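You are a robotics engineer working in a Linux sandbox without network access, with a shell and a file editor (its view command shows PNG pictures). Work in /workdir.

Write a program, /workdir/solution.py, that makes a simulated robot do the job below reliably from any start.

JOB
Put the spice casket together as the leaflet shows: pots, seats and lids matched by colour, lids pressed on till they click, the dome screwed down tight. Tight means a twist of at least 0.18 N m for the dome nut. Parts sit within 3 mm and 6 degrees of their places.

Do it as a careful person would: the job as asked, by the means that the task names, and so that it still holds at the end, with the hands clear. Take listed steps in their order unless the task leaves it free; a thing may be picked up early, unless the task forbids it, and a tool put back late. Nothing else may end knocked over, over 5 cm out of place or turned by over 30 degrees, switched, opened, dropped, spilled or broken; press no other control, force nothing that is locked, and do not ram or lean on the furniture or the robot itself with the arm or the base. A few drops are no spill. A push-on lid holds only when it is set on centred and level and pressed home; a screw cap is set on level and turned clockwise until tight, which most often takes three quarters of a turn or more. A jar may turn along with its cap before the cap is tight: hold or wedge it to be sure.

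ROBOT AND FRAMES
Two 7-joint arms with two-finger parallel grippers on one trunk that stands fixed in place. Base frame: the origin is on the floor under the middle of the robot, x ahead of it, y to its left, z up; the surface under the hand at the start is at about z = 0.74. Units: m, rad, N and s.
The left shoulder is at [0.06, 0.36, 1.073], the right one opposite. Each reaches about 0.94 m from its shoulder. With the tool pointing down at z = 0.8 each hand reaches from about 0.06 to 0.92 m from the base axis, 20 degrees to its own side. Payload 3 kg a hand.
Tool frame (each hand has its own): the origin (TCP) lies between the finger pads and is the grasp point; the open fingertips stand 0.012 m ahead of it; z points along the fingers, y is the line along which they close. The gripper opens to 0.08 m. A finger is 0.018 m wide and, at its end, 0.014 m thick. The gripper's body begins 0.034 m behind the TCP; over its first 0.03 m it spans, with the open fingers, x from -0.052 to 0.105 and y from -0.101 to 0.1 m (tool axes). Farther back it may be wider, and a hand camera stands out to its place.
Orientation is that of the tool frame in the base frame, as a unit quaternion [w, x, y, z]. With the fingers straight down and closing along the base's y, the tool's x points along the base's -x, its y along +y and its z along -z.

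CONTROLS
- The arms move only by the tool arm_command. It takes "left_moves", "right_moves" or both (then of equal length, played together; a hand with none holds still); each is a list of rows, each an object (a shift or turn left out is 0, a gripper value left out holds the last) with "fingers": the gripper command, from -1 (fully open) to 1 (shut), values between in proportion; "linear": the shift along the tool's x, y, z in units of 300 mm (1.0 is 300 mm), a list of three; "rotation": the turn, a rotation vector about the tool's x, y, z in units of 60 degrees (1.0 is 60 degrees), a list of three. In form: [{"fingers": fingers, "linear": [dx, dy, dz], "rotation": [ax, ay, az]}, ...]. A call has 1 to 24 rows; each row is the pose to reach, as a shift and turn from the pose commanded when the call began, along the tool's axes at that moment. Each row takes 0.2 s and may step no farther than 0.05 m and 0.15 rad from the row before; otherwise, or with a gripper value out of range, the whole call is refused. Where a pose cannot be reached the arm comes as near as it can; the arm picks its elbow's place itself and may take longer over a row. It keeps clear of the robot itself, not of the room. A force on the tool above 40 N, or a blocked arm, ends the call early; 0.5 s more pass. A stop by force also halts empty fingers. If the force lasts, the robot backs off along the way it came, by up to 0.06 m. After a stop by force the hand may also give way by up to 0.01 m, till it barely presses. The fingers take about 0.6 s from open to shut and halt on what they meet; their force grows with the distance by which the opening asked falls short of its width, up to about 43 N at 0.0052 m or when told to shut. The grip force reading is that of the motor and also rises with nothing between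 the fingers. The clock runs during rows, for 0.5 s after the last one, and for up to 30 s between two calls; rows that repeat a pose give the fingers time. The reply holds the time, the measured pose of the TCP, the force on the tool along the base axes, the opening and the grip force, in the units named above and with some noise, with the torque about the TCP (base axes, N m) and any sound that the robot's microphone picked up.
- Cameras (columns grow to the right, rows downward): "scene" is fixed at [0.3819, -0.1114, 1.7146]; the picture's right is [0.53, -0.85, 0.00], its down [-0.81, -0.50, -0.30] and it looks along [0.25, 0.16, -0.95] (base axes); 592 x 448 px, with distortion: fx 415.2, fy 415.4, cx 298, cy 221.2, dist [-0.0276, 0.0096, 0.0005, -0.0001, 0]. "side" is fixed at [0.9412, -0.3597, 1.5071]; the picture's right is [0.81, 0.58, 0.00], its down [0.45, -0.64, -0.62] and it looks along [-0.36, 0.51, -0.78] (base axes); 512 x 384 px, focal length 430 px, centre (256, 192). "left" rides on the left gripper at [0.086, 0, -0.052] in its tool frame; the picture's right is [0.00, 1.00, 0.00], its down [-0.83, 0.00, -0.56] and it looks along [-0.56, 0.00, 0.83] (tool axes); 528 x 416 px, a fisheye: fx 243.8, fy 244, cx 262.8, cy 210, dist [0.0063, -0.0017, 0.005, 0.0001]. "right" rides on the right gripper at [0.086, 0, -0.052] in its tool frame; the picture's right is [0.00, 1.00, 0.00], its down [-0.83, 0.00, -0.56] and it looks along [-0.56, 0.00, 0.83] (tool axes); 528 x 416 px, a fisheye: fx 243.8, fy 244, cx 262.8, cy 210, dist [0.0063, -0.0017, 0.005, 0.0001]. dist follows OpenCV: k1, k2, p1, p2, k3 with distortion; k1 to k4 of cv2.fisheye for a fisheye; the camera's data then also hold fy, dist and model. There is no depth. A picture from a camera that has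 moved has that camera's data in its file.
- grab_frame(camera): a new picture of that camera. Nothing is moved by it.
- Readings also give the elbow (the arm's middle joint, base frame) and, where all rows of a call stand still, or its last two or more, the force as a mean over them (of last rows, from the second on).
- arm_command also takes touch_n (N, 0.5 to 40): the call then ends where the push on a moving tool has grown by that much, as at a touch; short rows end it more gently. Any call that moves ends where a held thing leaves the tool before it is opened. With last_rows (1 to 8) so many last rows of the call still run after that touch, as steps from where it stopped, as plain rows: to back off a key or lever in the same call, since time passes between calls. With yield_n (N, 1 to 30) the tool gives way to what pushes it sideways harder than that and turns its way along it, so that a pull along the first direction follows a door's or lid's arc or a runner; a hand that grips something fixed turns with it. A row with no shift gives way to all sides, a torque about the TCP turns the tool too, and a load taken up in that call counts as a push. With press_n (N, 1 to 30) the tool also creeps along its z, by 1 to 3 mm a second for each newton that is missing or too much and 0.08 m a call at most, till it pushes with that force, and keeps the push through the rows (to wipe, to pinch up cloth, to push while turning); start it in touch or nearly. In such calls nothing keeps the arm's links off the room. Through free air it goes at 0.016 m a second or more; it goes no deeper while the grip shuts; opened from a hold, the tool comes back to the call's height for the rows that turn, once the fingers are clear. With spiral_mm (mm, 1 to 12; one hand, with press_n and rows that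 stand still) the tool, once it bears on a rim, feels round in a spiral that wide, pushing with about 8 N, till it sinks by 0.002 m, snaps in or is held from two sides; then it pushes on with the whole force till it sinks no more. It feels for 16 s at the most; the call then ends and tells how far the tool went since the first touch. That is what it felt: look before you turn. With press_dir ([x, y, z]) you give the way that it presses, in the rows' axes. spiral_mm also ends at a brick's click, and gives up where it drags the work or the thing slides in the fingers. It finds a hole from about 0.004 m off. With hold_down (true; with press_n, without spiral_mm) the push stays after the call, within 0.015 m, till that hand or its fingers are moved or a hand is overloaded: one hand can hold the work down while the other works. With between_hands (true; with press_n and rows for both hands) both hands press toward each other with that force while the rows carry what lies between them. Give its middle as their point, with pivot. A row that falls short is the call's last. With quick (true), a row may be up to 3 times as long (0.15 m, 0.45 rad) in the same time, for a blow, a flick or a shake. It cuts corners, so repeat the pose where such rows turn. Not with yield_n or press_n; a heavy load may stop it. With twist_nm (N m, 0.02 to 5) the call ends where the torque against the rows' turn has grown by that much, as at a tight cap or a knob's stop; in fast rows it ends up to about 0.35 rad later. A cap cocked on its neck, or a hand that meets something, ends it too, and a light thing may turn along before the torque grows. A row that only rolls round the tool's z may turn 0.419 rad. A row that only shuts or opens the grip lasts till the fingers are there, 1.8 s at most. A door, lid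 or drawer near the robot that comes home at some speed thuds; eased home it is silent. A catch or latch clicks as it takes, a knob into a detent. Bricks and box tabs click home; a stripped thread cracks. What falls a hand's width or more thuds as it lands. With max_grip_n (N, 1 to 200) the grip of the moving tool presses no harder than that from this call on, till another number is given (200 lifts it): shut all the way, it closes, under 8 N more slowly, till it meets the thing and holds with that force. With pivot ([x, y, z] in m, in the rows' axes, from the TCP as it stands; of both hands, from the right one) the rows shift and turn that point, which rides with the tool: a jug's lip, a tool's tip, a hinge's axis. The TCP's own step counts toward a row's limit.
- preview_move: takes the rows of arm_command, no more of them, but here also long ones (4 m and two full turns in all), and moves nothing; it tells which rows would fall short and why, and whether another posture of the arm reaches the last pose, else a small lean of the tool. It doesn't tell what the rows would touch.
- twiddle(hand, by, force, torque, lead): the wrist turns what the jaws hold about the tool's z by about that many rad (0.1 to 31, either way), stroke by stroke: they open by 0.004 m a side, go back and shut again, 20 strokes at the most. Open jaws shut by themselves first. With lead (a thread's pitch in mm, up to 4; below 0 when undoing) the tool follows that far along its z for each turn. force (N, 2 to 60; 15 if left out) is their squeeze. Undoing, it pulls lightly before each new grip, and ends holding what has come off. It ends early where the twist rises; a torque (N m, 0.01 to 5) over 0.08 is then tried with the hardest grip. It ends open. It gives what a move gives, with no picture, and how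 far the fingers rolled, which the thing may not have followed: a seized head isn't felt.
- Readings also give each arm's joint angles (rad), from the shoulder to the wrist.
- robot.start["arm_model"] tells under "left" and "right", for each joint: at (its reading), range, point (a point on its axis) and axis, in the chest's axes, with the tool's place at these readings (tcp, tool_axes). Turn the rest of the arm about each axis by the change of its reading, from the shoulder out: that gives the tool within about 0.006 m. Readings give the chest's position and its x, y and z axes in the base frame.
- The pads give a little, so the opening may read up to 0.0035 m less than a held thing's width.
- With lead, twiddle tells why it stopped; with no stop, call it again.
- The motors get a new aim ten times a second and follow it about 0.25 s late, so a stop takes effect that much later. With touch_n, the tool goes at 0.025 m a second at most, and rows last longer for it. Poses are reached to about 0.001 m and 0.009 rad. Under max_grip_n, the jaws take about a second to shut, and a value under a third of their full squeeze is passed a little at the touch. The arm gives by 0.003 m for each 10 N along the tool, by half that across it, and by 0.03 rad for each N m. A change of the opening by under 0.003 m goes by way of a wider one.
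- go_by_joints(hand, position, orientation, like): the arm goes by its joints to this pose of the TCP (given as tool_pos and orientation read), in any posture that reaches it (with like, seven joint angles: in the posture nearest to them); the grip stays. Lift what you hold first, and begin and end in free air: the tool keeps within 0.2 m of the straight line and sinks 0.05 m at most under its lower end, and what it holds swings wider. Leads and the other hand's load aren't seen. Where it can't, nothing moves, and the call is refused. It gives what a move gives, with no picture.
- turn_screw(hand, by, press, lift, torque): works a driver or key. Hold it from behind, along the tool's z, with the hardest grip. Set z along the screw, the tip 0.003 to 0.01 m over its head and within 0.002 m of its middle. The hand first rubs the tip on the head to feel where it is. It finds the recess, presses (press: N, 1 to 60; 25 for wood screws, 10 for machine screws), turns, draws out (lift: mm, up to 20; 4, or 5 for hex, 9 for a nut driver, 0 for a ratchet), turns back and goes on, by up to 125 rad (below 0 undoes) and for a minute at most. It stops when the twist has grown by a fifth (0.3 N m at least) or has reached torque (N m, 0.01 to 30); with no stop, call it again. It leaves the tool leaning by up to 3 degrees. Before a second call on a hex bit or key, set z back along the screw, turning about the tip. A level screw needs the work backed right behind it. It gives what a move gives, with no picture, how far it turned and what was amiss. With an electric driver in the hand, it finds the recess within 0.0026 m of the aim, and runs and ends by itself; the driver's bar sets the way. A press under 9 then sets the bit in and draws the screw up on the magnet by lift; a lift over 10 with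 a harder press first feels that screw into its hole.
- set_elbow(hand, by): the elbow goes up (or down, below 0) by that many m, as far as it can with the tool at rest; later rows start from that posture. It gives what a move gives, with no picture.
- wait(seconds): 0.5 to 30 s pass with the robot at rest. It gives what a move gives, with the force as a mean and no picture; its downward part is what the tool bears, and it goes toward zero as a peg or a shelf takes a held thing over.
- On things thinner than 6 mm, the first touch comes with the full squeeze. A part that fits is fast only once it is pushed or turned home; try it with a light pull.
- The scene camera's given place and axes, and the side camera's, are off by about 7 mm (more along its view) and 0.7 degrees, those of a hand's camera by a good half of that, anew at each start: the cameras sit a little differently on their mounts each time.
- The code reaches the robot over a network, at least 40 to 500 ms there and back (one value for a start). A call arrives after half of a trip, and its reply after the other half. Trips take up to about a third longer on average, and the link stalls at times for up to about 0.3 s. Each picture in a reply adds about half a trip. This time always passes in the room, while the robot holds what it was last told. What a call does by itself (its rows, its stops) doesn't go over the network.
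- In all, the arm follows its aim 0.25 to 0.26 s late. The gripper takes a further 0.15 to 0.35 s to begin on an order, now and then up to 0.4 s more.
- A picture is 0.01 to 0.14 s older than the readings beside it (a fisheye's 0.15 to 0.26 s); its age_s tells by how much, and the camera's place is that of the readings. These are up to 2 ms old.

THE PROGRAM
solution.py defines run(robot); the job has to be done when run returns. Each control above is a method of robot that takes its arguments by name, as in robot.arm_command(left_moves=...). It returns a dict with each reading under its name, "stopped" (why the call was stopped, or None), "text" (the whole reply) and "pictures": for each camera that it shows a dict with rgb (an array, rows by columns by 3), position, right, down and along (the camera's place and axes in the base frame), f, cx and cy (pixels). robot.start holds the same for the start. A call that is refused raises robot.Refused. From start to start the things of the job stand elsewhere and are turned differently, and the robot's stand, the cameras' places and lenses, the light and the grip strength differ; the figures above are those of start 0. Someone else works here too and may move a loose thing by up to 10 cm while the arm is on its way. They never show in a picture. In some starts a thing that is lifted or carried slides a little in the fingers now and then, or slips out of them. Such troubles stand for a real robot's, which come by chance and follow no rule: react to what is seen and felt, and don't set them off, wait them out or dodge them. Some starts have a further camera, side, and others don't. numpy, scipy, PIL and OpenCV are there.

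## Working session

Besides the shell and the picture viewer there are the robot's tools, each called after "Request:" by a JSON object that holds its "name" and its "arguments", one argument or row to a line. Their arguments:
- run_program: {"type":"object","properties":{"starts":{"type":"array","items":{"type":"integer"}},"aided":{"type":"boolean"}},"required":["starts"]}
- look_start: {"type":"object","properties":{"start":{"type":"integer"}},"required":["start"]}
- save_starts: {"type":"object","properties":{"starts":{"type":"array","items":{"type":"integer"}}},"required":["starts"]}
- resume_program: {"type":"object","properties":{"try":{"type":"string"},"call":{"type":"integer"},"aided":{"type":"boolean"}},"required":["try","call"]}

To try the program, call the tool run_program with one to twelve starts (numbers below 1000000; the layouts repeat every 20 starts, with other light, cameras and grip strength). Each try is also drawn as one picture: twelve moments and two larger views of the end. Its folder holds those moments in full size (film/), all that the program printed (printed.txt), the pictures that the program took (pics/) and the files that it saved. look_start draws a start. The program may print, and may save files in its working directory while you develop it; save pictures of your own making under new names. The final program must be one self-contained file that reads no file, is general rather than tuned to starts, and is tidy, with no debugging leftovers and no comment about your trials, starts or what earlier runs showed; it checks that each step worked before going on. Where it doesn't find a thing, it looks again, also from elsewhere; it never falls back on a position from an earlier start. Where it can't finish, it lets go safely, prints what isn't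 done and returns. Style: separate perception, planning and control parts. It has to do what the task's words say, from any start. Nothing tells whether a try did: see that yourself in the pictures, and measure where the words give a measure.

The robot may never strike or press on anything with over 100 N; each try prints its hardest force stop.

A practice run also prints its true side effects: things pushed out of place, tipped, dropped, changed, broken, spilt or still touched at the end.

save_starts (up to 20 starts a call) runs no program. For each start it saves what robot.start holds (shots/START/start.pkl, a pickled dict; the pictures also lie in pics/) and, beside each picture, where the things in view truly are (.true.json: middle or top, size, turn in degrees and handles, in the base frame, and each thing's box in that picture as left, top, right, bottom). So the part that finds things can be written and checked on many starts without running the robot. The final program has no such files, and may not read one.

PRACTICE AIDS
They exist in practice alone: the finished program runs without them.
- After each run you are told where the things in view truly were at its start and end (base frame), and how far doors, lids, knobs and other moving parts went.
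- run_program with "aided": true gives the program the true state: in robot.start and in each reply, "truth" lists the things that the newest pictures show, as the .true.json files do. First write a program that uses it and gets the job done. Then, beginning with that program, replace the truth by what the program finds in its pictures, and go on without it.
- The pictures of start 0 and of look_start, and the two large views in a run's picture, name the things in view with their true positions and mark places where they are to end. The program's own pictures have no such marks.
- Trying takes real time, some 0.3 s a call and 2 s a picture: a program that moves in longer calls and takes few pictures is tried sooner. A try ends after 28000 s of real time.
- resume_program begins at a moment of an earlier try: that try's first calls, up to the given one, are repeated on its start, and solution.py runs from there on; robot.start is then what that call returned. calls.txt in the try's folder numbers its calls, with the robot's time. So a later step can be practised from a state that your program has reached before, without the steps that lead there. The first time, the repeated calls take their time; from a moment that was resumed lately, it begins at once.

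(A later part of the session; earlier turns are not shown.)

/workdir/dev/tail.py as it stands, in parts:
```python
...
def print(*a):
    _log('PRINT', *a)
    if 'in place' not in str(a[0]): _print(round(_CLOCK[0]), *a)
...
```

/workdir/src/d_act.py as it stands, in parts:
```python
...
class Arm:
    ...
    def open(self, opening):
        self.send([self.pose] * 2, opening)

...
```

Request:
{"name": "run_program", "arguments": {
  "starts": [123,124,125,126,127,128,129,130,131,132,133,134]
}}

```text
start 123: the program ran to its end; ended at 691 s after 338 calls; force stops 0; side effects: none; picture: runs/026_start123/film.png
truly, at the start (base frame, m): casket dish middle [0.62, 0.055, 0.807], turned -90.0 degrees; red spice pot middle [0.72, -0.083, 0.771], turned 13.0 degrees; green spice pot middle [0.474, -0.236, 0.759], turned 104.0 degrees; blue spice pot middle [0.461, -0.131, 0.759], turned -96.0 degrees; white spice pot middle [0.7, -0.156, 0.771], turned -90.0 degrees; engraved dome middle [0.62, 0.242, 0.796], turned -90.0 degrees; red pot lid middle [0.596, -0.216, 0.763], turned 89.0 degrees; green pot lid middle [0.62, -0.08, 0.763], turned -90.0 degrees; blue pot lid middle [0.677, -0.264, 0.763], turned -4.0 degrees; white pot lid middle [0.62, -0.156, 0.763], turned -90.0 degrees; dome nut middle [0.769, -0.215, 0.755], turned 85.0 degrees; tumbler middle [0.525, -0.332, 0.769], turned -90.0 degrees; tumbler middle [0.525, -0.413, 0.769], turned -90.0 degrees; tumbler middle [0.606, -0.332, 0.769], turned -90.0 degrees; tumbler middle [0.606, -0.413, 0.769], turned -90.0 degrees; tumbler middle [0.525, -0.494, 0.769], turned -90.0 degrees
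truly, at the end (base frame, m): casket dish middle [0.62, 0.055, 0.807], turned -90.0 degrees; red spice pot middle [0.649, 0.028, 0.776], turned -47.0 degrees; green spice pot middle [0.648, 0.084, 0.776], turned 157.0 degrees; blue spice pot middle [0.593, 0.084, 0.776], turned 23.0 degrees; white spice pot middle [0.593, 0.028, 0.776], turned -23.0 degrees; engraved dome middle [0.621, 0.056, 0.807], turned -90.0 degrees; red pot lid middle [0.649, 0.028, 0.801], turned 105.0 degrees; green pot lid middle [0.648, 0.084, 0.801], turned -90.0 degrees; blue pot lid middle [0.593, 0.084, 0.801], turned 123.0 degrees; white pot lid middle [0.593, 0.028, 0.801], turned 67.0 degrees; dome nut middle [0.62, 0.055, 0.867], turned 72.0 degrees; tumbler middle [0.525, -0.494, 0.769], turned -90.0 degrees; tumbler middle [0.525, -0.413, 0.769], turned -90.0 degrees; brown carton left wall middle [0.415, -0.64, 0.748], turned to 2.0 degrees (shut 90.0, open 0.0); brown carton left bottom flap middle [0.338, -0.64, 0.748], turned to 0.0 degrees (shut 90.0, open 0.0); brown carton left top flap middle [0.493, -0.64, 0.748], turned to 0.0 degrees (shut 90.0, open 0.0)
truly, parts that move: brown carton left wall turns from 90 (shut) to 0 (open) degrees: 2 at the start, 2 to 2 on the way, 2 at the end; brown carton left bottom flap turns from 90 (shut) to 0 (open) degrees: 0 at the start, 0 to 0 on the way, 0 at the end; brown carton left top flap turns from 90 (shut) to 0 (open) degrees: 0 at the start, 0 to 0 on the way, 0 at the end
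blue pot: in place
red pot: in place
white pot: in place
green pot: in place
green lid: in place
white lid: in place
red lid: in place
blue lid: in place
dome: in place
nut: in place
the casket is assembled

start 124: the program ran to its end; ended at 736 s after 395 calls; force stops 0; side effects: none; picture: runs/026_start124/film.png
truly, at the start (base frame, m): casket dish middle [0.62, 0.105, 0.807], turned -90.0 degrees; red spice pot middle [0.7, -0.03, 0.771], turned -90.0 degrees; green spice pot middle [0.502, -0.212, 0.771], turned 15.0 degrees; blue spice pot middle [0.477, 0.055, 0.764], turned -96.0 degrees; white spice pot middle [0.7, -0.106, 0.771], turned -90.0 degrees; engraved dome middle [0.62, 0.292, 0.796], turned -90.0 degrees; red pot lid middle [0.508, -0.107, 0.763], turned 18.0 degrees; green pot lid middle [0.546, -0.02, 0.763], turned -109.0 degrees; blue pot lid middle [0.73, -0.172, 0.763], turned 30.0 degrees; white pot lid middle [0.62, -0.106, 0.763], turned -90.0 degrees; dome nut middle [0.661, -0.242, 0.755], turned -79.0 degrees; blue work board middle [0.62, 0.08, 0.746], turned -90.0 degrees; tumbler middle [0.606, -0.363, 0.769], turned -90.0 degrees; tumbler middle [0.606, -0.444, 0.769], turned -90.0 degrees; tumbler middle [0.525, -0.363, 0.769], turned -90.0 degrees; tumbler middle [0.525, -0.444, 0.769], turned -90.0 degrees
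truly, at the end (base frame, m): casket dish middle [0.625, 0.108, 0.807], turned -93.0 degrees; red spice pot middle [0.651, 0.078, 0.776], turned -53.0 degrees; green spice pot middle [0.654, 0.135, 0.776], turned -99.0 degrees; blue spice pot middle [0.598, 0.137, 0.776], turned 32.0 degrees; white spice pot middle [0.595, 0.081, 0.776], turned -21.0 degrees; engraved dome middle [0.625, 0.108, 0.807], turned -92.0 degrees; red pot lid middle [0.651, 0.078, 0.801], turned 53.0 degrees; green pot lid middle [0.654, 0.135, 0.801], turned -103.0 degrees; blue pot lid middle [0.598, 0.137, 0.801], turned 109.0 degrees; white pot lid middle [0.595, 0.081, 0.801], turned -86.0 degrees; dome nut middle [0.625, 0.108, 0.867], turned -95.0 degrees; tumbler middle [0.525, -0.444, 0.769], turned -90.0 degrees; brown carton left wall middle [0.415, -0.59, 0.748], turned to 2.0 degrees (shut 90.0, open 0.0); brown carton left bottom flap middle [0.338, -0.59, 0.748], turned to 0.0 degrees (shut 90.0, open 0.0); brown carton left top flap middle [0.493, -0.59, 0.748], turned to 0.0 degrees (shut 90.0, open 0.0); brown carton middle [0.415, -0.62, 0.742], turned -90.0 degrees
truly, parts that move: brown carton left wall turns from 90 (shut) to 0 (open) degrees: 2 at the start, 2 to 2 on the way, 2 at the end; brown carton left bottom flap turns from 90 (shut) to 0 (open) degrees: 0 at the start, 0 to 0 on the way, 0 at the end; brown carton left top flap turns from 90 (shut) to 0 (open) degrees: 0 at the start, 0 to 0 on the way, 0 at the end
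blue pot: in place
trouble: the right arm was stopped: stopped in row 14 (right hand): the held thing left the tool; the commanded pose is now the measured one
red pot: in place
green pot: in place
white pot: in place
green lid: in place
white lid: in place
red lid: in place
blue lid: in place
dome: in place
nut: in place
the casket is assembled

start 125: the program ran to its end; ended at 942 s after 392 calls; force stops 0; side effects: none; picture: runs/026_start125/film.png
truly, at the start (base frame, m): casket dish middle [0.621, 0.143, 0.807], turned -89.0 degrees; red spice pot middle [0.704, 0.01, 0.771], turned -89.0 degrees; green spice pot middle [0.444, -0.1, 0.759], turned 151.0 degrees; blue spice pot middle [0.493, 0.007, 0.767], turned 31.0 degrees; white spice pot middle [0.716, -0.087, 0.771], turned 76.0 degrees; engraved dome middle [0.617, 0.33, 0.796], turned -89.0 degrees; red pot lid middle [0.517, -0.066, 0.763], turned -179.0 degrees; green pot lid middle [0.624, 0.008, 0.763], turned -89.0 degrees; blue pot lid middle [0.644, -0.137, 0.763], turned 58.0 degrees; white pot lid middle [0.626, -0.068, 0.763], turned -89.0 degrees; dome nut middle [0.786, -0.124, 0.755], turned -115.0 degrees; tumbler middle [0.525, -0.232, 0.769], turned -90.0 degrees; tumbler middle [0.525, -0.313, 0.769], turned -90.0 degrees; tumbler middle [0.606, -0.232, 0.769], turned -90.0 degrees; tumbler middle [0.525, -0.394, 0.769], turned -90.0 degrees; tumbler middle [0.606, -0.313, 0.769], turned -90.0 degrees
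truly, at the end (base frame, m): casket dish middle [0.645, 0.124, 0.807], turned -92.0 degrees; red spice pot middle [0.672, 0.095, 0.776], turned -134.0 degrees; green spice pot middle [0.674, 0.152, 0.776], turned 163.0 degrees; blue spice pot middle [0.618, 0.154, 0.776], turned -38.0 degrees; white spice pot middle [0.615, 0.097, 0.776], turned -111.0 degrees; engraved dome middle [0.644, 0.125, 0.807], turned -91.0 degrees; red pot lid middle [0.672, 0.095, 0.801], turned 89.0 degrees; green pot lid middle [0.674, 0.152, 0.801], turned -109.0 degrees; blue pot lid middle [0.618, 0.154, 0.801], turned -86.0 degrees; white pot lid middle [0.615, 0.097, 0.801], turned 121.0 degrees; dome nut middle [0.645, 0.124, 0.867], turned -133.0 degrees; brown carton left wall middle [0.415, -0.54, 0.748], turned to 2.0 degrees (shut 90.0, open 0.0); brown carton left bottom flap middle [0.338, -0.54, 0.748], turned to 0.0 degrees (shut 90.0, open 0.0); brown carton middle [0.415, -0.57, 0.742], turned -90.0 degrees; brown carton left top flap middle [0.493, -0.54, 0.748], turned to 0.0 degrees (shut 90.0, open 0.0); brown carton front bottom flap middle [0.334, -0.57, 0.742], turned to 0.0 degrees (shut 90.0, open 0.0)
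truly, parts that move: brown carton left wall turns from 90 (shut) to 0 (open) degrees: 2 at the start, 2 to 2 on the way, 2 at the end; brown carton left bottom flap turns from 90 (shut) to 0 (open) degrees: 0 at the start, 0 to 0 on the way, 0 at the end; brown carton left top flap turns from 90 (shut) to 0 (open) degrees: 0 at the start, 0 to 0 on the way, 0 at the end; brown carton front bottom flap turns from 90 (shut) to 0 (open) degrees: 0 at the start, 0 to 0 on the way, 0 at the end
white pot: in place
green pot: in place
red pot: in place
trouble: the right arm was stopped: stopped in row 7 (right hand): the held thing left the tool; the commanded pose is now the measured one
blue pot: in place
white lid: in place
blue lid: in place
trouble: the right arm was stopped: stopped in row 13 (right hand): the held thing left the tool; the commanded pose is now the measured one
red lid: in place
green lid: in place
dome: in place
nut: in place
the casket is assembled

start 126: the program ran to its end; ended at 703 s after 353 calls; force stops 0; side effects: none; picture: runs/026_start126/film.png
truly, at the start (base frame, m): casket dish middle [0.671, 0.055, 0.807], turned 178.0 degrees; red spice pot middle [0.669, -0.082, 0.771], turned 88.0 degrees; green spice pot middle [0.489, -0.251, 0.767], turned -53.0 degrees; blue spice pot middle [0.478, -0.009, 0.765], turned -29.0 degrees; white spice pot middle [0.7, -0.156, 0.771], turned -90.0 degrees; engraved dome middle [0.62, 0.242, 0.796], turned -90.0 degrees; red pot lid middle [0.475, -0.144, 0.751], turned -99.0 degrees; green pot lid middle [0.56, -0.085, 0.763], turned 178.0 degrees; blue pot lid middle [0.669, -0.24, 0.763], turned -149.0 degrees; white pot lid middle [0.563, -0.159, 0.763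], turned 162.0 degrees; dome nut middle [0.443, -0.072, 0.755], turned -29.0 degrees; tumbler middle [0.525, -0.332, 0.769], turned -90.0 degrees; blue work board middle [0.62, 0.03, 0.746], turned -90.0 degrees; tumbler middle [0.606, -0.332, 0.769], turned -90.0 degrees; tumbler middle [0.525, -0.413, 0.769], turned -90.0 degrees; tumbler middle [0.606, -0.413, 0.769], turned -90.0 degrees
truly, at the end (base frame, m): casket dish middle [0.583, 0.069, 0.807], turned 173.0 degrees; red spice pot middle [0.551, 0.045, 0.776], turned -40.0 degrees; green spice pot middle [0.607, 0.038, 0.776], turned -100.0 degrees; blue spice pot middle [0.614, 0.093, 0.776], turned -28.0 degrees; white spice pot middle [0.558, 0.099, 0.776], turned 31.0 degrees; engraved dome middle [0.583, 0.068, 0.807], turned -89.0 degrees; red pot lid middle [0.551, 0.045, 0.801], turned 135.0 degrees; green pot lid middle [0.607, 0.038, 0.801], turned -128.0 degrees; blue pot lid middle [0.614, 0.093, 0.801], turned -142.0 degrees; white pot lid middle [0.558, 0.099, 0.801], turned 126.0 degrees; dome nut middle [0.583, 0.069, 0.867], turned -45.0 degrees; tumbler middle [0.525, -0.494, 0.769], turned -90.0 degrees; tumbler middle [0.525, -0.413, 0.769], turned -90.0 degrees; brown carton left wall middle [0.415, -0.64, 0.748], turned to 2.0 degrees (shut 90.0, open 0.0); brown carton left bottom flap middle [0.338, -0.64, 0.748], turned to 0.0 degrees (shut 90.0, open 0.0); brown carton left top flap middle [0.493, -0.64, 0.748], turned to 0.0 degrees (shut 90.0, open 0.0)
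truly, parts that move: brown carton left wall turns from 90 (shut) to 0 (open) degrees: 2 at the start, 2 to 2 on the way, 2 at the end; brown carton left bottom flap turns from 90 (shut) to 0 (open) degrees: 0 at the start, 0 to 0 on the way, 0 at the end; brown carton left top flap turns from 90 (shut) to 0 (open) degrees: 0 at the start, 0 to 0 on the way, 0 at the end
red pot: in place
white pot: in place
blue pot: in place
green pot: in place
red lid: in place
green lid: in place
white lid: in place
blue lid: in place
dome: in place
nut: in place
the casket is assembled

start 127: the program ran to its end; ended at 692 s after 372 calls; force stops 0; side effects: none; picture: runs/026_start127/film.png
truly, at the start (base frame, m): casket dish middle [0.72, 0.255, 0.807], turned -90.0 degrees; red spice pot middle [0.8, 0.12, 0.771], turned -90.0 degrees; green spice pot middle [0.675, -0.06, 0.771], turned 14.0 degrees; blue spice pot middle [0.586, 0.184, 0.766], turned 174.0 degrees; white spice pot middle [0.8, 0.044, 0.771], turned -90.0 degrees; engraved dome middle [0.72, 0.442, 0.796], turned -90.0 degrees; red pot lid middle [0.556, 0.063, 0.751], turned 43.0 degrees; green pot lid middle [0.72, 0.12, 0.763], turned -90.0 degrees; blue pot lid middle [0.8, -0.032, 0.763], turned -90.0 degrees; white pot lid middle [0.732, 0.032, 0.763], turned -155.0 degrees; dome nut middle [0.808, -0.089, 0.755], turned -6.0 degrees; tumbler middle [0.625, -0.213, 0.769], turned -90.0 degrees; tumbler middle [0.625, -0.132, 0.769], turned -90.0 degrees; tumbler middle [0.625, -0.294, 0.769], turned -90.0 degrees; tumbler middle [0.706, -0.213, 0.769], turned -90.0 degrees; tumbler middle [0.706, -0.132, 0.769], turned -90.0 degrees
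truly, at the end (base frame, m): casket dish middle [0.72, 0.255, 0.807], turned -90.0 degrees; red spice pot middle [0.748, 0.227, 0.776], turned 46.0 degrees; green spice pot middle [0.749, 0.284, 0.776], turned 14.0 degrees; blue spice pot middle [0.692, 0.283, 0.776], turned -5.0 degrees; white spice pot middle [0.692, 0.227, 0.776], turned -38.0 degrees; engraved dome middle [0.72, 0.255, 0.807], turned -90.0 degrees; red pot lid middle [0.748, 0.227, 0.801], turned 20.0 degrees; green pot lid middle [0.749, 0.284, 0.801], turned -90.0 degrees; blue pot lid middle [0.692, 0.283, 0.801], turned -128.0 degrees; white pot lid middle [0.692, 0.227, 0.801], turned 76.0 degrees; dome nut middle [0.72, 0.255, 0.867], turned -19.0 degrees; brown carton left bottom flap middle [0.438, -0.44, 0.748], turned to 0.0 degrees (shut 90.0, open 0.0); brown carton front bottom flap middle [0.434, -0.47, 0.742], turned to 0.0 degrees (shut 90.0, open 0.0); brown carton back bottom flap middle [0.434, -0.61, 0.751], turned to 0.0 degrees (shut 90.0, open 0.0); brown carton left wall middle [0.515, -0.44, 0.748], turned to 2.0 degrees (shut 90.0, open 0.0); brown carton middle [0.515, -0.47, 0.742], turned -90.0 degrees
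truly, parts that move: brown carton left bottom flap turns from 90 (shut) to 0 (open) degrees: 0 at the start, 0 to 0 on the way, 0 at the end; brown carton front bottom flap turns from 90 (shut) to 0 (open) degrees: 0 at the start, 0 to 0 on the way, 0 at the end; brown carton back bottom flap turns from 90 (shut) to 0 (open) degrees: 0 at the start, 0 to 0 on the way, 0 at the end; brown carton left wall turns from 90 (shut) to 0 (open) degrees: 2 at the start, 2 to 2 on the way, 2 at the end; brown carton left top flap turns from 90 (shut) to 0 (open) degrees: 0 at the start, 0 to 0 on the way, 0 at the end; brown carton front top flap turns from 90 (shut) to 0 (open) degrees: 0 at the start, 0 to 0 on the way, 0 at the end
green pot: in place
blue pot: in place
white pot: in place
red pot: in place
red lid: in place
green lid: in place
white lid: in place
blue lid: in place
dome: in place
nut: in place
the casket is assembled

start 128: the program ran to its end; ended at 815 s after 403 calls; force stops 0; side effects: none; picture: runs/026_start128/film.png
truly, at the start (base frame, m): casket dish middle [0.717, 0.15, 0.807], turned -91.0 degrees; red spice pot middle [0.795, 0.014, 0.771], turned -91.0 degrees; green spice pot middle [0.633, -0.136, 0.771], turned -91.0 degrees; blue spice pot middle [0.635, 0.016, 0.771], turned -91.0 degrees; white spice pot middle [0.794, -0.062, 0.771], turned -91.0 degrees; engraved dome middle [0.719, 0.337, 0.796], turned -91.0 degrees; red pot lid middle [0.634, -0.06, 0.763], turned -91.0 degrees; green pot lid middle [0.731, 0.009, 0.763], turned 100.0 degrees; blue pot lid middle [0.895, -0.151, 0.751], turned 31.0 degrees; white pot lid middle [0.699, -0.085, 0.763], turned -173.0 degrees; dome nut middle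 [0.551, 0.004, 0.755], turned -160.0 degrees; tumbler middle [0.625, -0.232, 0.769], turned -90.0 degrees; tumbler middle [0.625, -0.313, 0.769], turned -90.0 degrees; tumbler middle [0.706, -0.232, 0.769], turned -90.0 degrees; tumbler middle [0.706, -0.313, 0.769], turned -90.0 degrees; tumbler middle [0.625, -0.394, 0.769], turned -90.0 degrees
truly, at the end (base frame, m): casket dish middle [0.712, 0.149, 0.807], turned -95.0 degrees; red spice pot middle [0.738, 0.119, 0.776], turned 72.0 degrees; green spice pot middle [0.744, 0.175, 0.776], turned -163.0 degrees; blue spice pot middle [0.687, 0.18, 0.776], turned 118.0 degrees; white spice pot middle [0.682, 0.124, 0.776], turned -73.0 degrees; engraved dome middle [0.713, 0.15, 0.807], turned -43.0 degrees; red pot lid middle [0.738, 0.119, 0.801], turned -119.0 degrees; green pot lid middle [0.744, 0.175, 0.801], turned 102.0 degrees; blue pot lid middle [0.687, 0.18, 0.801], turned 164.0 degrees; white pot lid middle [0.682, 0.124, 0.801], turned -126.0 degrees; dome nut middle [0.712, 0.149, 0.867], turned 174.0 degrees; brown carton left bottom flap middle [0.438, -0.54, 0.748], turned to 0.0 degrees (shut 90.0, open 0.0); brown carton front bottom flap middle [0.434, -0.57, 0.742], turned to 0.0 degrees (shut 90.0, open 0.0); brown carton left wall middle [0.515, -0.54, 0.748], turned to 2.0 degrees (shut 90.0, open 0.0); brown carton middle [0.515, -0.57, 0.742], turned -90.0 degrees; brown carton left top flap middle [0.593, -0.54, 0.748], turned to 0.0 degrees (shut 90.0, open 0.0)
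truly, parts that move: brown carton left bottom flap turns from 90 (shut) to 0 (open) degrees: 0 at the start, 0 to 0 on the way, 0 at the end; brown carton front bottom flap turns from 90 (shut) to 0 (open) degrees: 0 at the start, 0 to 0 on the way, 0 at the end; brown carton left wall turns from 90 (shut) to 0 (open) degrees: 2 at the start, 2 to 2 on the way, 2 at the end; brown carton left top flap turns from 90 (shut) to 0 (open) degrees: 0 at the start, 0 to 0 on the way, 0 at the end
green pot: in place
blue pot: in place
trouble: the left arm was stopped: stopped in row 12 (left hand): the held thing left the tool; the commanded pose is now the measured one
trouble: the left arm was stopped: stopped in row 9 (left hand): the held thing left the tool; the commanded pose is now the measured one
red pot: in place
white pot: in place
red lid: in place
green lid: in place
white lid: in place
blue lid: in place
dome: in place
nut: in place
the casket is assembled

start 129: the program ran to its end; ended at 809 s after 359 calls; force stops 0; side effects: none; picture: runs/026_start129/film.png
truly, at the start (base frame, m): casket dish middle [0.617, 0.197, 0.807], turned -15.0 degrees; red spice pot middle [0.707, 0.063, 0.771], turned -90.0 degrees; green spice pot middle [0.573, -0.085, 0.771], turned -62.0 degrees; blue spice pot middle [0.547, 0.064, 0.771], turned -90.0 degrees; white spice pot middle [0.694, -0.068, 0.771], turned 85.0 degrees; engraved dome middle [0.629, 0.386, 0.796], turned -90.0 degrees; red pot lid middle [0.565, -0.014, 0.763], turned 3.0 degrees; green pot lid middle [0.627, 0.064, 0.763], turned -90.0 degrees; blue pot lid middle [0.74, -0.153, 0.751], turned -162.0 degrees; white pot lid middle [0.627, -0.012, 0.763],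 turned -90.0 degrees; dome nut middle [0.48, 0.043, 0.755], turned 173.0 degrees; tumbler middle [0.606, -0.182, 0.769], turned -90.0 degrees; tumbler middle [0.525, -0.182, 0.769], turned -90.0 degrees; tumbler middle [0.606, -0.263, 0.769], turned -90.0 degrees; tumbler middle [0.525, -0.263, 0.769], turned -90.0 degrees; tumbler middle [0.606, -0.344, 0.769], turned -90.0 degrees
truly, at the end (base frame, m): casket dish middle [0.607, 0.201, 0.807], turned -22.0 degrees; red spice pot middle [0.643, 0.218, 0.776], turned -46.0 degrees; green spice pot middle [0.591, 0.238, 0.776], turned 123.0 degrees; blue spice pot middle [0.571, 0.186, 0.776], turned 161.0 degrees; white spice pot middle [0.622, 0.165, 0.776], turned -132.0 degrees; engraved dome middle [0.608, 0.2, 0.807], turned -89.0 degrees; red pot lid middle [0.643, 0.218, 0.801], turned -154.0 degrees; green pot lid middle [0.591, 0.238, 0.801], turned -74.0 degrees; blue pot lid middle [0.571, 0.186, 0.801], turned -64.0 degrees; white pot lid middle [0.622, 0.165, 0.801], turned 8.0 degrees; dome nut middle [0.607, 0.201, 0.867], turned 158.0 degrees; brown carton left wall middle [0.415, -0.49, 0.748], turned to 2.0 degrees (shut 90.0, open 0.0); brown carton left bottom flap middle [0.338, -0.49, 0.748], turned to 0.0 degrees (shut 90.0, open 0.0); brown carton middle [0.415, -0.52, 0.742], turned -90.0 degrees; brown carton left top flap middle [0.492, -0.49, 0.748], turned to 0.0 degrees (shut 90.0, open 0.0); brown carton front bottom flap middle [0.334, -0.52, 0.742], turned to 0.0 degrees (shut 90.0, open 0.0)
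truly, parts that move: brown carton left wall turns from 90 (shut) to 0 (open) degrees: 2 at the start, 2 to 2 on the way, 2 at the end; brown carton left bottom flap turns from 90 (shut) to 0 (open) degrees: 0 at the start, 0 to 0 on the way, 0 at the end; brown carton left top flap turns from 90 (shut) to 0 (open) degrees: 0 at the start, 0 to 0 on the way, 0 at the end; brown carton front bottom flap turns from 90 (shut) to 0 (open) degrees: 0 at the start, 0 to 0 on the way, 0 at the end; brown carton front top flap turns from 90 (shut) to 0 (open) degrees: 0 at the start, 0 to 0 on the way, 0 at the end
blue pot: in place
white pot: in place
red pot: in place
green pot: in place
white lid: in place
red lid: in place
green lid: in place
blue lid: in place
dome: in place
nut: in place
the casket is assembled

start 130: the program ran to its end; ended at 844 s after 390 calls; force stops 0; side effects: none; picture: runs/026_start130/film.png
truly, at the start (base frame, m): casket dish middle [0.605, 0.157, 0.807], turned 0.0 degrees; red spice pot middle [0.818, 0.017, 0.771], turned -138.0 degrees; green spice pot middle [0.558, -0.185, 0.759], turned -85.0 degrees; blue spice pot middle [0.56, 0.007, 0.759], turned 20.0 degrees; white spice pot middle [0.8, -0.056, 0.771], turned -90.0 degrees; engraved dome middle [0.72, 0.342, 0.796], turned -90.0 degrees; red pot lid middle [0.64, -0.056, 0.763], turned -90.0 degrees; green pot lid middle [0.72, 0.056, 0.763], turned 176.0 degrees; blue pot lid middle [0.827, -0.185, 0.758], turned 121.0 degrees; white pot lid middle [0.72, -0.056, 0.763], turned -90.0 degrees; dome nut middle [0.573, -0.075, 0.755], turned -38.0 degrees; tumbler middle [0.625, -0.232, 0.769], turned -90.0 degrees; tumbler middle [0.625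, -0.313, 0.769], turned -90.0 degrees; tumbler middle [0.706, -0.232, 0.769], turned -90.0 degrees; tumbler middle [0.706, -0.313, 0.769], turned -90.0 degrees; tumbler middle [0.625, -0.394, 0.769], turned -90.0 degrees
truly, at the end (base frame, m): casket dish middle [0.641, 0.156, 0.807], turned -1.0 degrees; red spice pot middle [0.669, 0.184, 0.776], turned 87.0 degrees; green spice pot middle [0.614, 0.184, 0.776], turned 170.0 degrees; blue spice pot middle [0.613, 0.128, 0.776], turned -131.0 degrees; white spice pot middle [0.669, 0.128, 0.776], turned 52.0 degrees; engraved dome middle [0.642, 0.157, 0.807], turned -90.0 degrees; red pot lid middle [0.669, 0.184, 0.801], turned -69.0 degrees; green pot lid middle [0.614, 0.184, 0.801], turned 174.0 degrees; blue pot lid middle [0.613, 0.128, 0.801], turned -175.0 degrees; white pot lid middle [0.669, 0.128, 0.801], turned 67.0 degrees; dome nut middle [0.641, 0.156, 0.867], turned -46.0 degrees; brown carton left bottom flap middle [0.438, -0.54, 0.748], turned to 0.0 degrees (shut 90.0, open 0.0); brown carton front bottom flap middle [0.434, -0.57, 0.742], turned to 0.0 degrees (shut 90.0, open 0.0); brown carton left wall middle [0.515, -0.54, 0.748], turned to 2.0 degrees (shut 90.0, open 0.0); brown carton middle [0.515, -0.57, 0.742], turned -90.0 degrees; brown carton left top flap middle [0.593, -0.54, 0.748], turned to 0.0 degrees (shut 90.0, open 0.0)
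truly, parts that move: brown carton left bottom flap turns from 90 (shut) to 0 (open) degrees: 0 at the start, 0 to 0 on the way, 0 at the end; brown carton front bottom flap turns from 90 (shut) to 0 (open) degrees: 0 at the start, 0 to 0 on the way, 0 at the end; brown carton left wall turns from 90 (shut) to 0 (open) degrees: 2 at the start, 2 to 2 on the way, 2 at the end; brown carton left top flap turns from 90 (shut) to 0 (open) degrees: 0 at the start, 0 to 0 on the way, 0 at the end
blue pot: in place
green pot: in place
red pot: in place
white pot: in place
red lid: in place
trouble: the left arm was stopped: stopped in row 7 (left hand): the held thing left the tool; the commanded pose is now the measured one
green lid: in place
white lid: in place
blue lid: in place
dome: in place
nut: in place
the casket is assembled

start 131: the program ran to its end; ended at 790 s after 419 calls; force stops 0; side effects: none; picture: runs/026_start131/film.png
truly, at the start (base frame, m): casket dish middle [0.565, 0.105, 0.803], turned 167.0 degrees; red spice pot middle [0.8, -0.03, 0.771], turned -90.0 degrees; green spice pot middle [0.561, -0.22, 0.759], turned 104.0 degrees; blue spice pot middle [0.64, -0.03, 0.771], turned -90.0 degrees; white spice pot middle [0.8, -0.106, 0.771], turned -90.0 degrees; engraved dome middle [0.72, 0.292, 0.796], turned -90.0 degrees; red pot lid middle [0.568, -0.15, 0.751], turned 173.0 degrees; green pot lid middle [0.734, -0.01, 0.763], turned -17.0 degrees; blue pot lid middle [0.825, -0.23, 0.759], turned -76.0 degrees; white pot lid middle [0.727, -0.146, 0.763], turned -78.0 degrees; dome nut middle [0.564, -0.091, 0.755], turned 99.0 degrees; tumbler middle [0.625, -0.363, 0.769], turned -90.0 degrees;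 tumbler middle [0.625, -0.282, 0.769], turned -90.0 degrees; tumbler middle [0.625, -0.444, 0.769], turned -90.0 degrees; tumbler middle [0.706, -0.363, 0.769], turned -90.0 degrees; tumbler middle [0.706, -0.282, 0.769], turned -90.0 degrees
truly, at the end (base frame, m): casket dish middle [0.517, 0.104, 0.795], turned 162.0 degrees; red spice pot middle [0.482, 0.086, 0.764], turned -85.0 degrees; green spice pot middle [0.535, 0.068, 0.764], turned -154.0 degrees; blue spice pot middle [0.553, 0.122, 0.764], turned -113.0 degrees; white spice pot middle [0.5, 0.14, 0.764], turned -145.0 degrees; engraved dome middle [0.517, 0.104, 0.795], turned -90.0 degrees; red pot lid middle [0.482, 0.086, 0.789], turned 35.0 degrees; green pot lid middle [0.535, 0.068, 0.789], turned 84.0 degrees; blue pot lid middle [0.553, 0.122, 0.789], turned -177.0 degrees; white pot lid middle [0.5, 0.14, 0.789], turned 127.0 degrees; dome nut middle [0.517, 0.104, 0.855], turned 75.0 degrees; brown carton left bottom flap middle [0.438, -0.59, 0.748], turned to 0.0 degrees (shut 90.0, open 0.0); brown carton front bottom flap middle [0.434, -0.62, 0.742], turned to 0.0 degrees (shut 90.0, open 0.0); brown carton left wall middle [0.515, -0.59, 0.748], turned to 2.0 degrees (shut 90.0, open 0.0); brown carton middle [0.515, -0.62, 0.742], turned -90.0 degrees; tumbler middle [0.625, -0.444, 0.769], turned -90.0 degrees
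truly, parts that move: brown carton left bottom flap turns from 90 (shut) to 0 (open) degrees: 0 at the start, 0 to 0 on the way, 0 at the end; brown carton front bottom flap turns from 90 (shut) to 0 (open) degrees: 0 at the start, 0 to 0 on the way, 0 at the end; brown carton left wall turns from 90 (shut) to 0 (open) degrees: 2 at the start, 2 to 2 on the way, 2 at the end
blue pot: in place
green pot: in place
white pot: in place
red pot: in place
white lid: in place
red lid: in place
trouble: the right arm was stopped: stopped in row 8 (right hand): the held thing left the tool; the commanded pose is now the measured one
green lid: in place
blue lid: in place
dome: in place
nut: in place
the casket is assembled

start 132: the program ran to its end; ended at 834 s after 380 calls; force stops 0; side effects: none; picture: runs/026_start132/film.png
truly, at the start (base frame, m): casket dish middle [0.561, 0.26, 0.803], turned -171.0 degrees; red spice pot middle [0.8, 0.12, 0.771], turned -90.0 degrees; green spice pot middle [0.586, -0.036, 0.766], turned 116.0 degrees; blue spice pot middle [0.573, 0.108, 0.759], turned -25.0 degrees; white spice pot middle [0.812, 0.017, 0.771], turned -91.0 degrees; engraved dome middle [0.72, 0.442, 0.796], turned -90.0 degrees; red pot lid middle [0.64, 0.044, 0.763], turned -90.0 degrees; green pot lid middle [0.708, 0.144, 0.763], turned 47.0 degrees; blue pot lid middle [0.795, -0.114, 0.751], turned 94.0 degrees; white pot lid middle [0.72, 0.044, 0.763], turned -90.0 degrees; dome nut middle [0.693, -0.042, 0.767], turned 64.0 degrees; tumbler middle [0.625, -0.213, 0.769], turned -90.0 degrees; tumbler middle [0.625, -0.132, 0.769], turned -90.0 degrees; tumbler middle [0.625, -0.294, 0.769], turned -90.0 degrees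; tumbler middle [0.706, -0.213, 0.769], turned -90.0 degrees; tumbler middle [0.706, -0.132, 0.769], turned -90.0 degrees
truly, at the end (base frame, m): casket dish middle [0.523, 0.26, 0.795], turned -173.0 degrees; red spice pot middle [0.497, 0.229, 0.764], turned -75.0 degrees; green spice pot middle [0.554, 0.235, 0.764], turned 59.0 degrees; blue spice pot middle [0.547, 0.291, 0.764], turned 14.0 degrees; white spice pot middle [0.491, 0.285, 0.764], turned -116.0 degrees; engraved dome middle [0.522, 0.259, 0.795], turned -90.0 degrees; red pot lid middle [0.497, 0.229, 0.789], turned 166.0 degrees; green pot lid middle [0.554, 0.235, 0.789], turned 168.0 degrees; blue pot lid middle [0.547, 0.291, 0.789], turned -24.0 degrees; white pot lid middle [0.491, 0.285, 0.789], turned -129.0 degrees; dome nut middle [0.523, 0.26, 0.855], turned 52.0 degrees; brown carton left bottom flap middle [0.438, -0.44, 0.748], turned to 0.0 degrees (shut 90.0, open 0.0); brown carton front bottom flap middle [0.434, -0.47, 0.742], turned to 0.0 degrees (shut 90.0, open 0.0); brown carton back bottom flap middle [0.434, -0.61, 0.751], turned to 0.0 degrees (shut 90.0, open 0.0); brown carton left wall middle [0.515, -0.44, 0.748], turned to 2.0 degrees (shut 90.0, open 0.0); brown carton back wall middle [0.515, -0.61, 0.751], turned to 178.0 degrees (shut 90.0, open 0.0)
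truly, parts that move: brown carton left bottom flap turns from 90 (shut) to 0 (open) degrees: 0 at the start, 0 to 0 on the way, 0 at the end; brown carton front bottom flap turns from 90 (shut) to 0 (open) degrees: 0 at the start, 0 to 0 on the way, 0 at the end; brown carton back bottom flap turns from 90 (shut) to 0 (open) degrees: 0 at the start, 0 to 0 on the way, 0 at the end; brown carton left wall turns from 90 (shut) to 0 (open) degrees: 2 at the start, 2 to 2 on the way, 2 at the end; brown carton left top flap turns from 90 (shut) to 0 (open) degrees: 0 at the start, 0 to 0 on the way, 0 at the end; brown carton front top flap turns from 90 (shut) to 0 (open) degrees: 0 at the start, 0 to 0 on the way, 0 at the end; brown carton back top flap turns from 90 (shut) to 0 (open) degrees: 0 at the start, 0 to 0 on the way, 0 at the end; brown carton back wall turns from 90 (shut) to 0 (open) degrees: 178 at the start, 178 to 178 on the way, 178 at the end
blue pot: in place
green pot: in place
red pot: in place
white pot: in place
red lid: in place
green lid: in place
white lid: in place
blue lid: in place
dome: in place
nut: in place
the casket is assembled

start 133: the program ran to its end; ended at 791 s after 388 calls; force stops 0; side effects: none; picture: runs/026_start133/film.png
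truly, at the start (base frame, m): casket dish middle [0.62, 0.155, 0.807], turned -90.0 degrees; red spice pot middle [0.7, 0.02, 0.771], turned -90.0 degrees; green spice pot middle [0.507, -0.16, 0.771], turned 19.0 degrees; blue spice pot middle [0.474, -0.04, 0.759], turned -58.0 degrees; white spice pot middle [0.7, -0.056, 0.771], turned -90.0 degrees; engraved dome middle [0.62, 0.342, 0.796], turned -90.0 degrees; red pot lid middle [0.54, -0.056, 0.763], turned -90.0 degrees; green pot lid middle [0.62, 0.02, 0.763], turned -90.0 degrees; blue pot lid middle [0.654, -0.155, 0.763], turned -40.0 degrees; white pot lid middle [0.62, -0.056, 0.763], turned -90.0 degrees; dome nut middle [0.754, -0.133, 0.755], turned -95.0 degrees; tumbler middle [0.606, -0.232, 0.769], turned -90.0 degrees; tumbler middle [0.606, -0.313, 0.769], turned -90.0 degrees; tumbler middle [0.525, -0.232, 0.769], turned -90.0 degrees; tumbler middle [0.525, -0.313, 0.769], turned -90.0 degrees; tumbler middle [0.606, -0.394, 0.769], turned -90.0 degrees
truly, at the end (base frame, m): casket dish middle [0.62, 0.151, 0.807], turned -91.0 degrees; red spice pot middle [0.647, 0.122, 0.776], turned -176.0 degrees; green spice pot middle [0.648, 0.179, 0.776], turned -88.0 degrees; blue spice pot middle [0.593, 0.179, 0.776], turned 77.0 degrees; white spice pot middle [0.591, 0.124, 0.776], turned 60.0 degrees; engraved dome middle [0.62, 0.151, 0.807], turned -91.0 degrees; red pot lid middle [0.647, 0.122, 0.801], turned -136.0 degrees; green pot lid middle [0.648, 0.179, 0.801], turned -92.0 degrees; blue pot lid middle [0.593, 0.179, 0.801], turned -101.0 degrees; white pot lid middle [0.591, 0.124, 0.801], turned 138.0 degrees; dome nut middle [0.62, 0.151, 0.867], turned -141.0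 degrees; brown carton left wall middle [0.415, -0.54, 0.748], turned to 2.0 degrees (shut 90.0, open 0.0); brown carton left bottom flap middle [0.338, -0.54, 0.748], turned to 0.0 degrees (shut 90.0, open 0.0); brown carton middle [0.415, -0.57, 0.742], turned -90.0 degrees; brown carton left top flap middle [0.493, -0.54, 0.748], turned to 0.0 degrees (shut 90.0, open 0.0); brown carton front bottom flap middle [0.334, -0.57, 0.742], turned to 0.0 degrees (shut 90.0, open 0.0)
truly, parts that move: brown carton left wall turns from 90 (shut) to 0 (open) degrees: 2 at the start, 2 to 2 on the way, 2 at the end; brown carton left bottom flap turns from 90 (shut) to 0 (open) degrees: 0 at the start, 0 to 0 on the way, 0 at the end; brown carton left top flap turns from 90 (shut) to 0 (open) degrees: 0 at the start, 0 to 0 on the way, 0 at the end; brown carton front bottom flap turns from 90 (shut) to 0 (open) degrees: 0 at the start, 0 to 0 on the way, 0 at the end
white pot: in place
trouble: the left arm was stopped: stopped in row 10 (left hand): the held thing left the tool; the commanded pose is now the measured one
green pot: in place
red pot: in place
blue pot: in place
white lid: in place
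blue lid: in place
red lid: in place
green lid: in place
dome: in place
nut: in place
the casket is assembled

start 134: the program ran to its end; ended at 737 s after 349 calls; force stops 0; side effects: none; picture: runs/026_start134/film.png
truly, at the start (base frame, m): casket dish middle [0.67, 0.155, 0.807], turned -90.0 degrees; red spice pot middle [0.75, 0.02, 0.771], turned -90.0 degrees; green spice pot middle [0.594, -0.092, 0.771], turned -27.0 degrees; blue spice pot middle [0.528, 0.099, 0.765], turned -108.0 degrees; white spice pot middle [0.75, -0.056, 0.771], turned -90.0 degrees; engraved dome middle [0.67, 0.342, 0.796], turned -90.0 degrees; red pot lid middle [0.577, -0.018, 0.763], turned -171.0 degrees; green pot lid middle [0.67, 0.02, 0.763], turned -90.0 degrees; blue pot lid middle [0.733, -0.139, 0.763], turned -13.0 degrees; white pot lid middle [0.67, -0.056, 0.763], turned -90.0 degrees; dome nut middle [0.492, -0.107, 0.755], turned -109.0 degrees; tumbler middle [0.575, -0.313, 0.769], turned -90.0 degrees; tumbler middle [0.656, -0.313, 0.769], turned -90.0 degrees; tumbler middle [0.575, -0.394, 0.769], turned -90.0 degrees; tumbler middle [0.656, -0.394, 0.769], turned -90.0 degrees; tumbler middle [0.575, -0.232, 0.769], turned -90.0 degrees
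truly, at the end (base frame, m): casket dish middle [0.671, 0.157, 0.807], turned -91.0 degrees; red spice pot middle [0.698, 0.128, 0.776], turned -9.0 degrees; green spice pot middle [0.7, 0.184, 0.776], turned -21.0 degrees; blue spice pot middle [0.644, 0.186, 0.776], turned 60.0 degrees; white spice pot middle [0.643, 0.13, 0.776], turned -31.0 degrees; engraved dome middle [0.672, 0.158, 0.807], turned -69.0 degrees; red pot lid middle [0.698, 0.128, 0.801], turned 150.0 degrees; green pot lid middle [0.7, 0.184, 0.801], turned 44.0 degrees; blue pot lid middle [0.644, 0.186, 0.801], turned -112.0 degrees; white pot lid middle [0.643, 0.13, 0.801], turned -89.0 degrees; dome nut middle [0.671, 0.157, 0.867], turned -123.0 degrees; brown carton left bottom flap middle [0.388, -0.54, 0.748], turned to 0.0 degrees (shut 90.0, open 0.0); brown carton left wall middle [0.465, -0.54, 0.748], turned to 2.0 degrees (shut 90.0, open 0.0); brown carton front bottom flap middle [0.384, -0.57, 0.742], turned to 0.0 degrees (shut 90.0, open 0.0); brown carton left top flap middle [0.543, -0.54, 0.748], turned to 0.0 degrees (shut 90.0, open 0.0); tumbler middle [0.575, -0.394, 0.769], turned -90.0 degrees
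truly, parts that move: brown carton left bottom flap turns from 90 (shut) to 0 (open) degrees: 0 at the start, 0 to 0 on the way, 0 at the end; brown carton left wall turns from 90 (shut) to 0 (open) degrees: 2 at the start, 2 to 2 on the way, 2 at the end; brown carton front bottom flap turns from 90 (shut) to 0 (open) degrees: 0 at the start, 0 to 0 on the way, 0 at the end; brown carton left top flap turns from 90 (shut) to 0 (open) degrees: 0 at the start, 0 to 0 on the way, 0 at the end
green pot: in place
blue pot: in place
red pot: in place
white pot: in place
green lid: in place
white lid: in place
red lid: in place
blue lid: in place
dome: in place
nut: in place
the casket is assembled
```

```bash
cd /workdir && diff solution.py dev/final_v1.py && echo same && ls runs | tail -14 && ls runs/026_start131 && ls runs/026_start131/film
```

```text
same
025_start121
025_start122
026_start123
026_start124
026_start125
026_start126
026_start127
026_start128
026_start129
026_start130
026_start131
026_start132
026_start133
026_start134
calls.txt
film
film.png
pics
printed.txt
solution.py
00_0s.png
01_24s.png
02_56s.png
03_107s.png
04_138s.png
05_172s.png
06_239s.png
07_300s.png
08_374s.png
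09_461s.png
10_600s.png
11_790s.png
```

View /workdir/runs/026_start131/film.png

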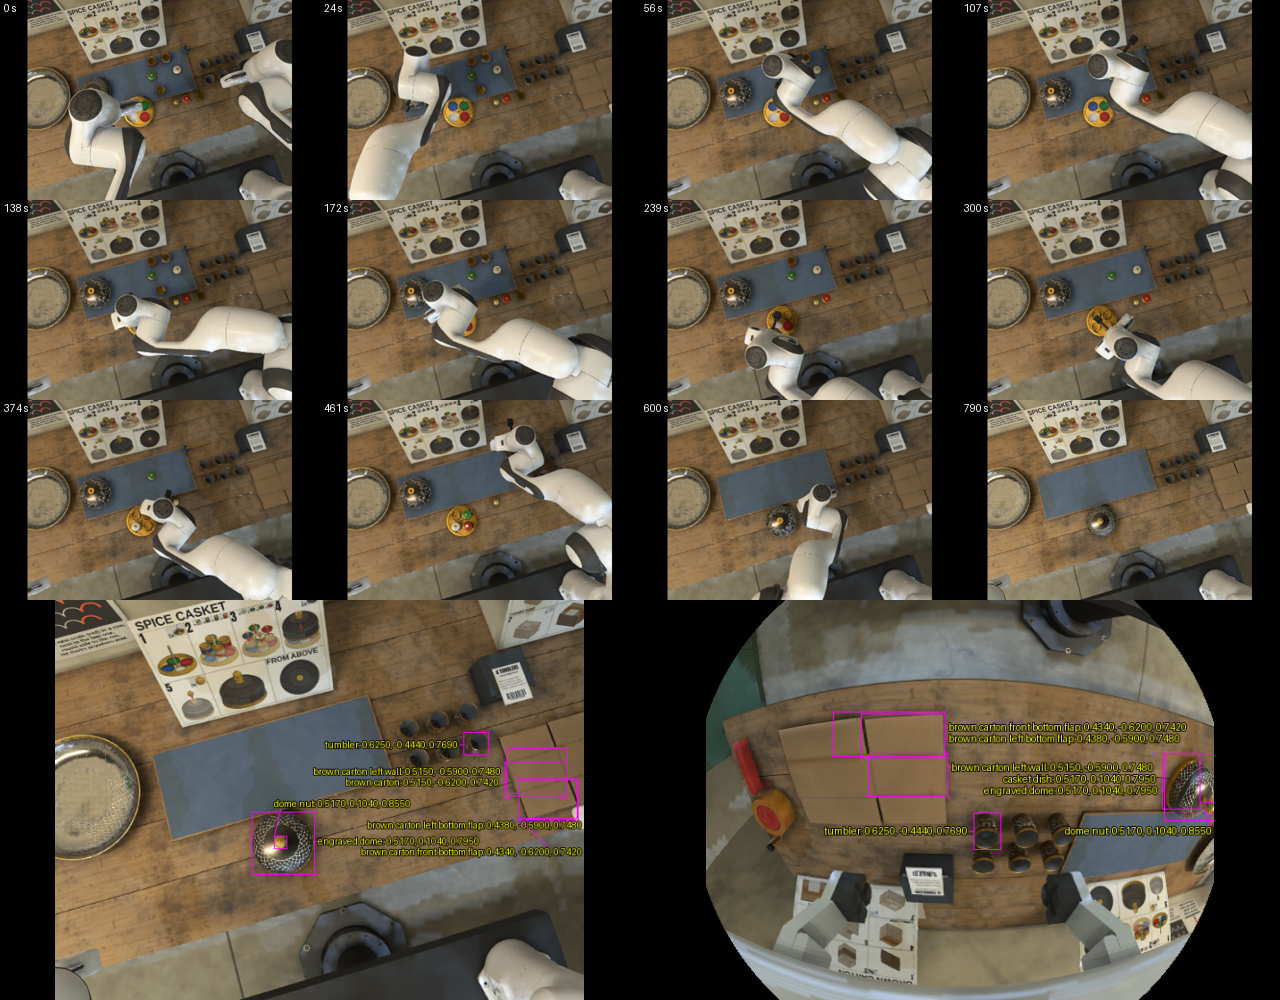

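```bash
cd /workdir && export OMP_NUM_THREADS=1 && cat > /tmp/chk.py <<'E'
import numpy as np
# end truth copied from the run reply: dish xyz, dish turn, pots (r,g,b,w), dome, lids (r,g,b,w), nut
R={
123:[(.62,.055,.807),-90,[(.649,.028,.776),(.648,.084,.776),(.593,.084,.776),(.593,.028,.776)],(.621,.056,.807),(.62,.055,.867)],
124:[(.625,.108,.807),-93,[(.651,.078,.776),(.654,.135,.776),(.598,.137,.776),(.595,.081,.776)],(.625,.108,.807),(.625,.108,.867)],
125:[(.645,.124,.807),-92,[(.672,.095,.776),(.674,.152,.776),(.618,.154,.776),(.615,.097,.776)],(.644,.125,.807),(.645,.124,.867)],
126:[(.583,.069,.807),173,[(.551,.045,.776),(.607,.038,.776),(.614,.093,.776),(.558,.099,.776)],(.583,.068,.807),(.583,.069,.867)],
127:[(.72,.255,.807),-90,[(.748,.227,.776),(.749,.284,.776),(.692,.283,.776),(.692,.227,.776)],(.72,.255,.807),(.72,.255,.867)],
128:[(.712,.149,.807),-95,[(.738,.119,.776),(.744,.175,.776),(.687,.18,.776),(.682,.124,.776)],(.713,.15,.807),(.712,.149,.867)],
129:[(.607,.201,.807),-22,[(.643,.218,.776),(.591,.238,.776),(.571,.186,.776),(.622,.165,.776)],(.608,.2,.807),(.607,.201,.867)],
130:[(.641,.156,.807),-1,[(.669,.184,.776),(.614,.184,.776),(.613,.128,.776),(.669,.128,.776)],(.642,.157,.807),(.641,.156,.867)],
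131:[(.517,.104,.795),162,[(.482,.086,.764),(.535,.068,.764),(.553,.122,.764),(.5,.14,.764)],(.517,.104,.795),(.517,.104,.855)],
132:[(.523,.26,.795),-173,[(.497,.229,.764),(.554,.235,.764),(.547,.291,.764),(.491,.285,.764)],(.522,.259,.795),(.523,.26,.855)],
133:[(.62,.151,.807),-91,[(.647,.122,.776),(.648,.179,.776),(.593,.179,.776),(.591,.124,.776)],(.62,.151,.807),(.62,.151,.867)],
134:[(.671,.157,.807),-91,[(.698,.128,.776),(.7,.184,.776),(.644,.186,.776),(.643,.13,.776)],(.672,.158,.807),(.671,.157,.867)],
}
for s,(d,t,p,dome,nut) in R.items():
    d=np.array(d); e=[]
    for k,q in enumerate(p):
        a=np.radians(t+45+90*k)
        e.append(1e3*np.linalg.norm(np.array(q)-(d+[.04*np.cos(a),.04*np.sin(a),-.031])))
    print(s,'pots mm',np.round(e,1),'dome',round(1e3*np.linalg.norm(np.array(dome)-d),1),'nut',round(1e3*np.linalg.norm(np.array(nut)-d-[0,0,.06]),1))
E
python /tmp/chk.py
python - <<'E'
from PIL import Image
import glob
ims=[]
for s in range(123,135):
    f=sorted(glob.glob(f'/workdir/runs/026_start{s}/film/*.png'))[-1]
    ims.append(Image.open(f).convert('RGB').resize((444,336)))
W=Image.new('RGB',(444*4,336*3))
for i,m in enumerate(ims): W.paste(m,(444*(i%4),336*(i//4)))
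W.save('/workdir/v/ends026.png')
E
```

```text
123 pots mm [1.5 0.8 1.5 1.8] dome 1.4 nut 0.0
124 pots mm [0.8 0.8 0.8 0.4] dome 0.0 nut 0.0
125 pots mm [0.4 0.8 0.8 0.8] dome 1.4 nut 0.0
126 pots mm [0.8 0.8 0.8 1.6] dome 1.0 nut 0.0
127 pots mm [0.4 1.  0.4 0.4] dome 0.0 nut 0.0
128 pots mm [0.7 1.4 0.8 1. ] dome 1.4 nut 0.0
129 pots mm [1.6 0.4 1.  1. ] dome 1.4 nut 0.0
130 pots mm [0.8 1.1 0.8 0.8] dome 1.4 nut 0.0
131 pots mm [0.7 0.4 0.4 1.2] dome 0.0 nut 0.0
132 pots mm [1.5 0.6 0.8 0.6] dome 1.4 nut 0.0
133 pots mm [0.8 0.8 1.1 0.8] dome 0.0 nut 0.0
134 pots mm [0.8 0.8 0.8 1.1] dome 1.4 nut 0.0
```

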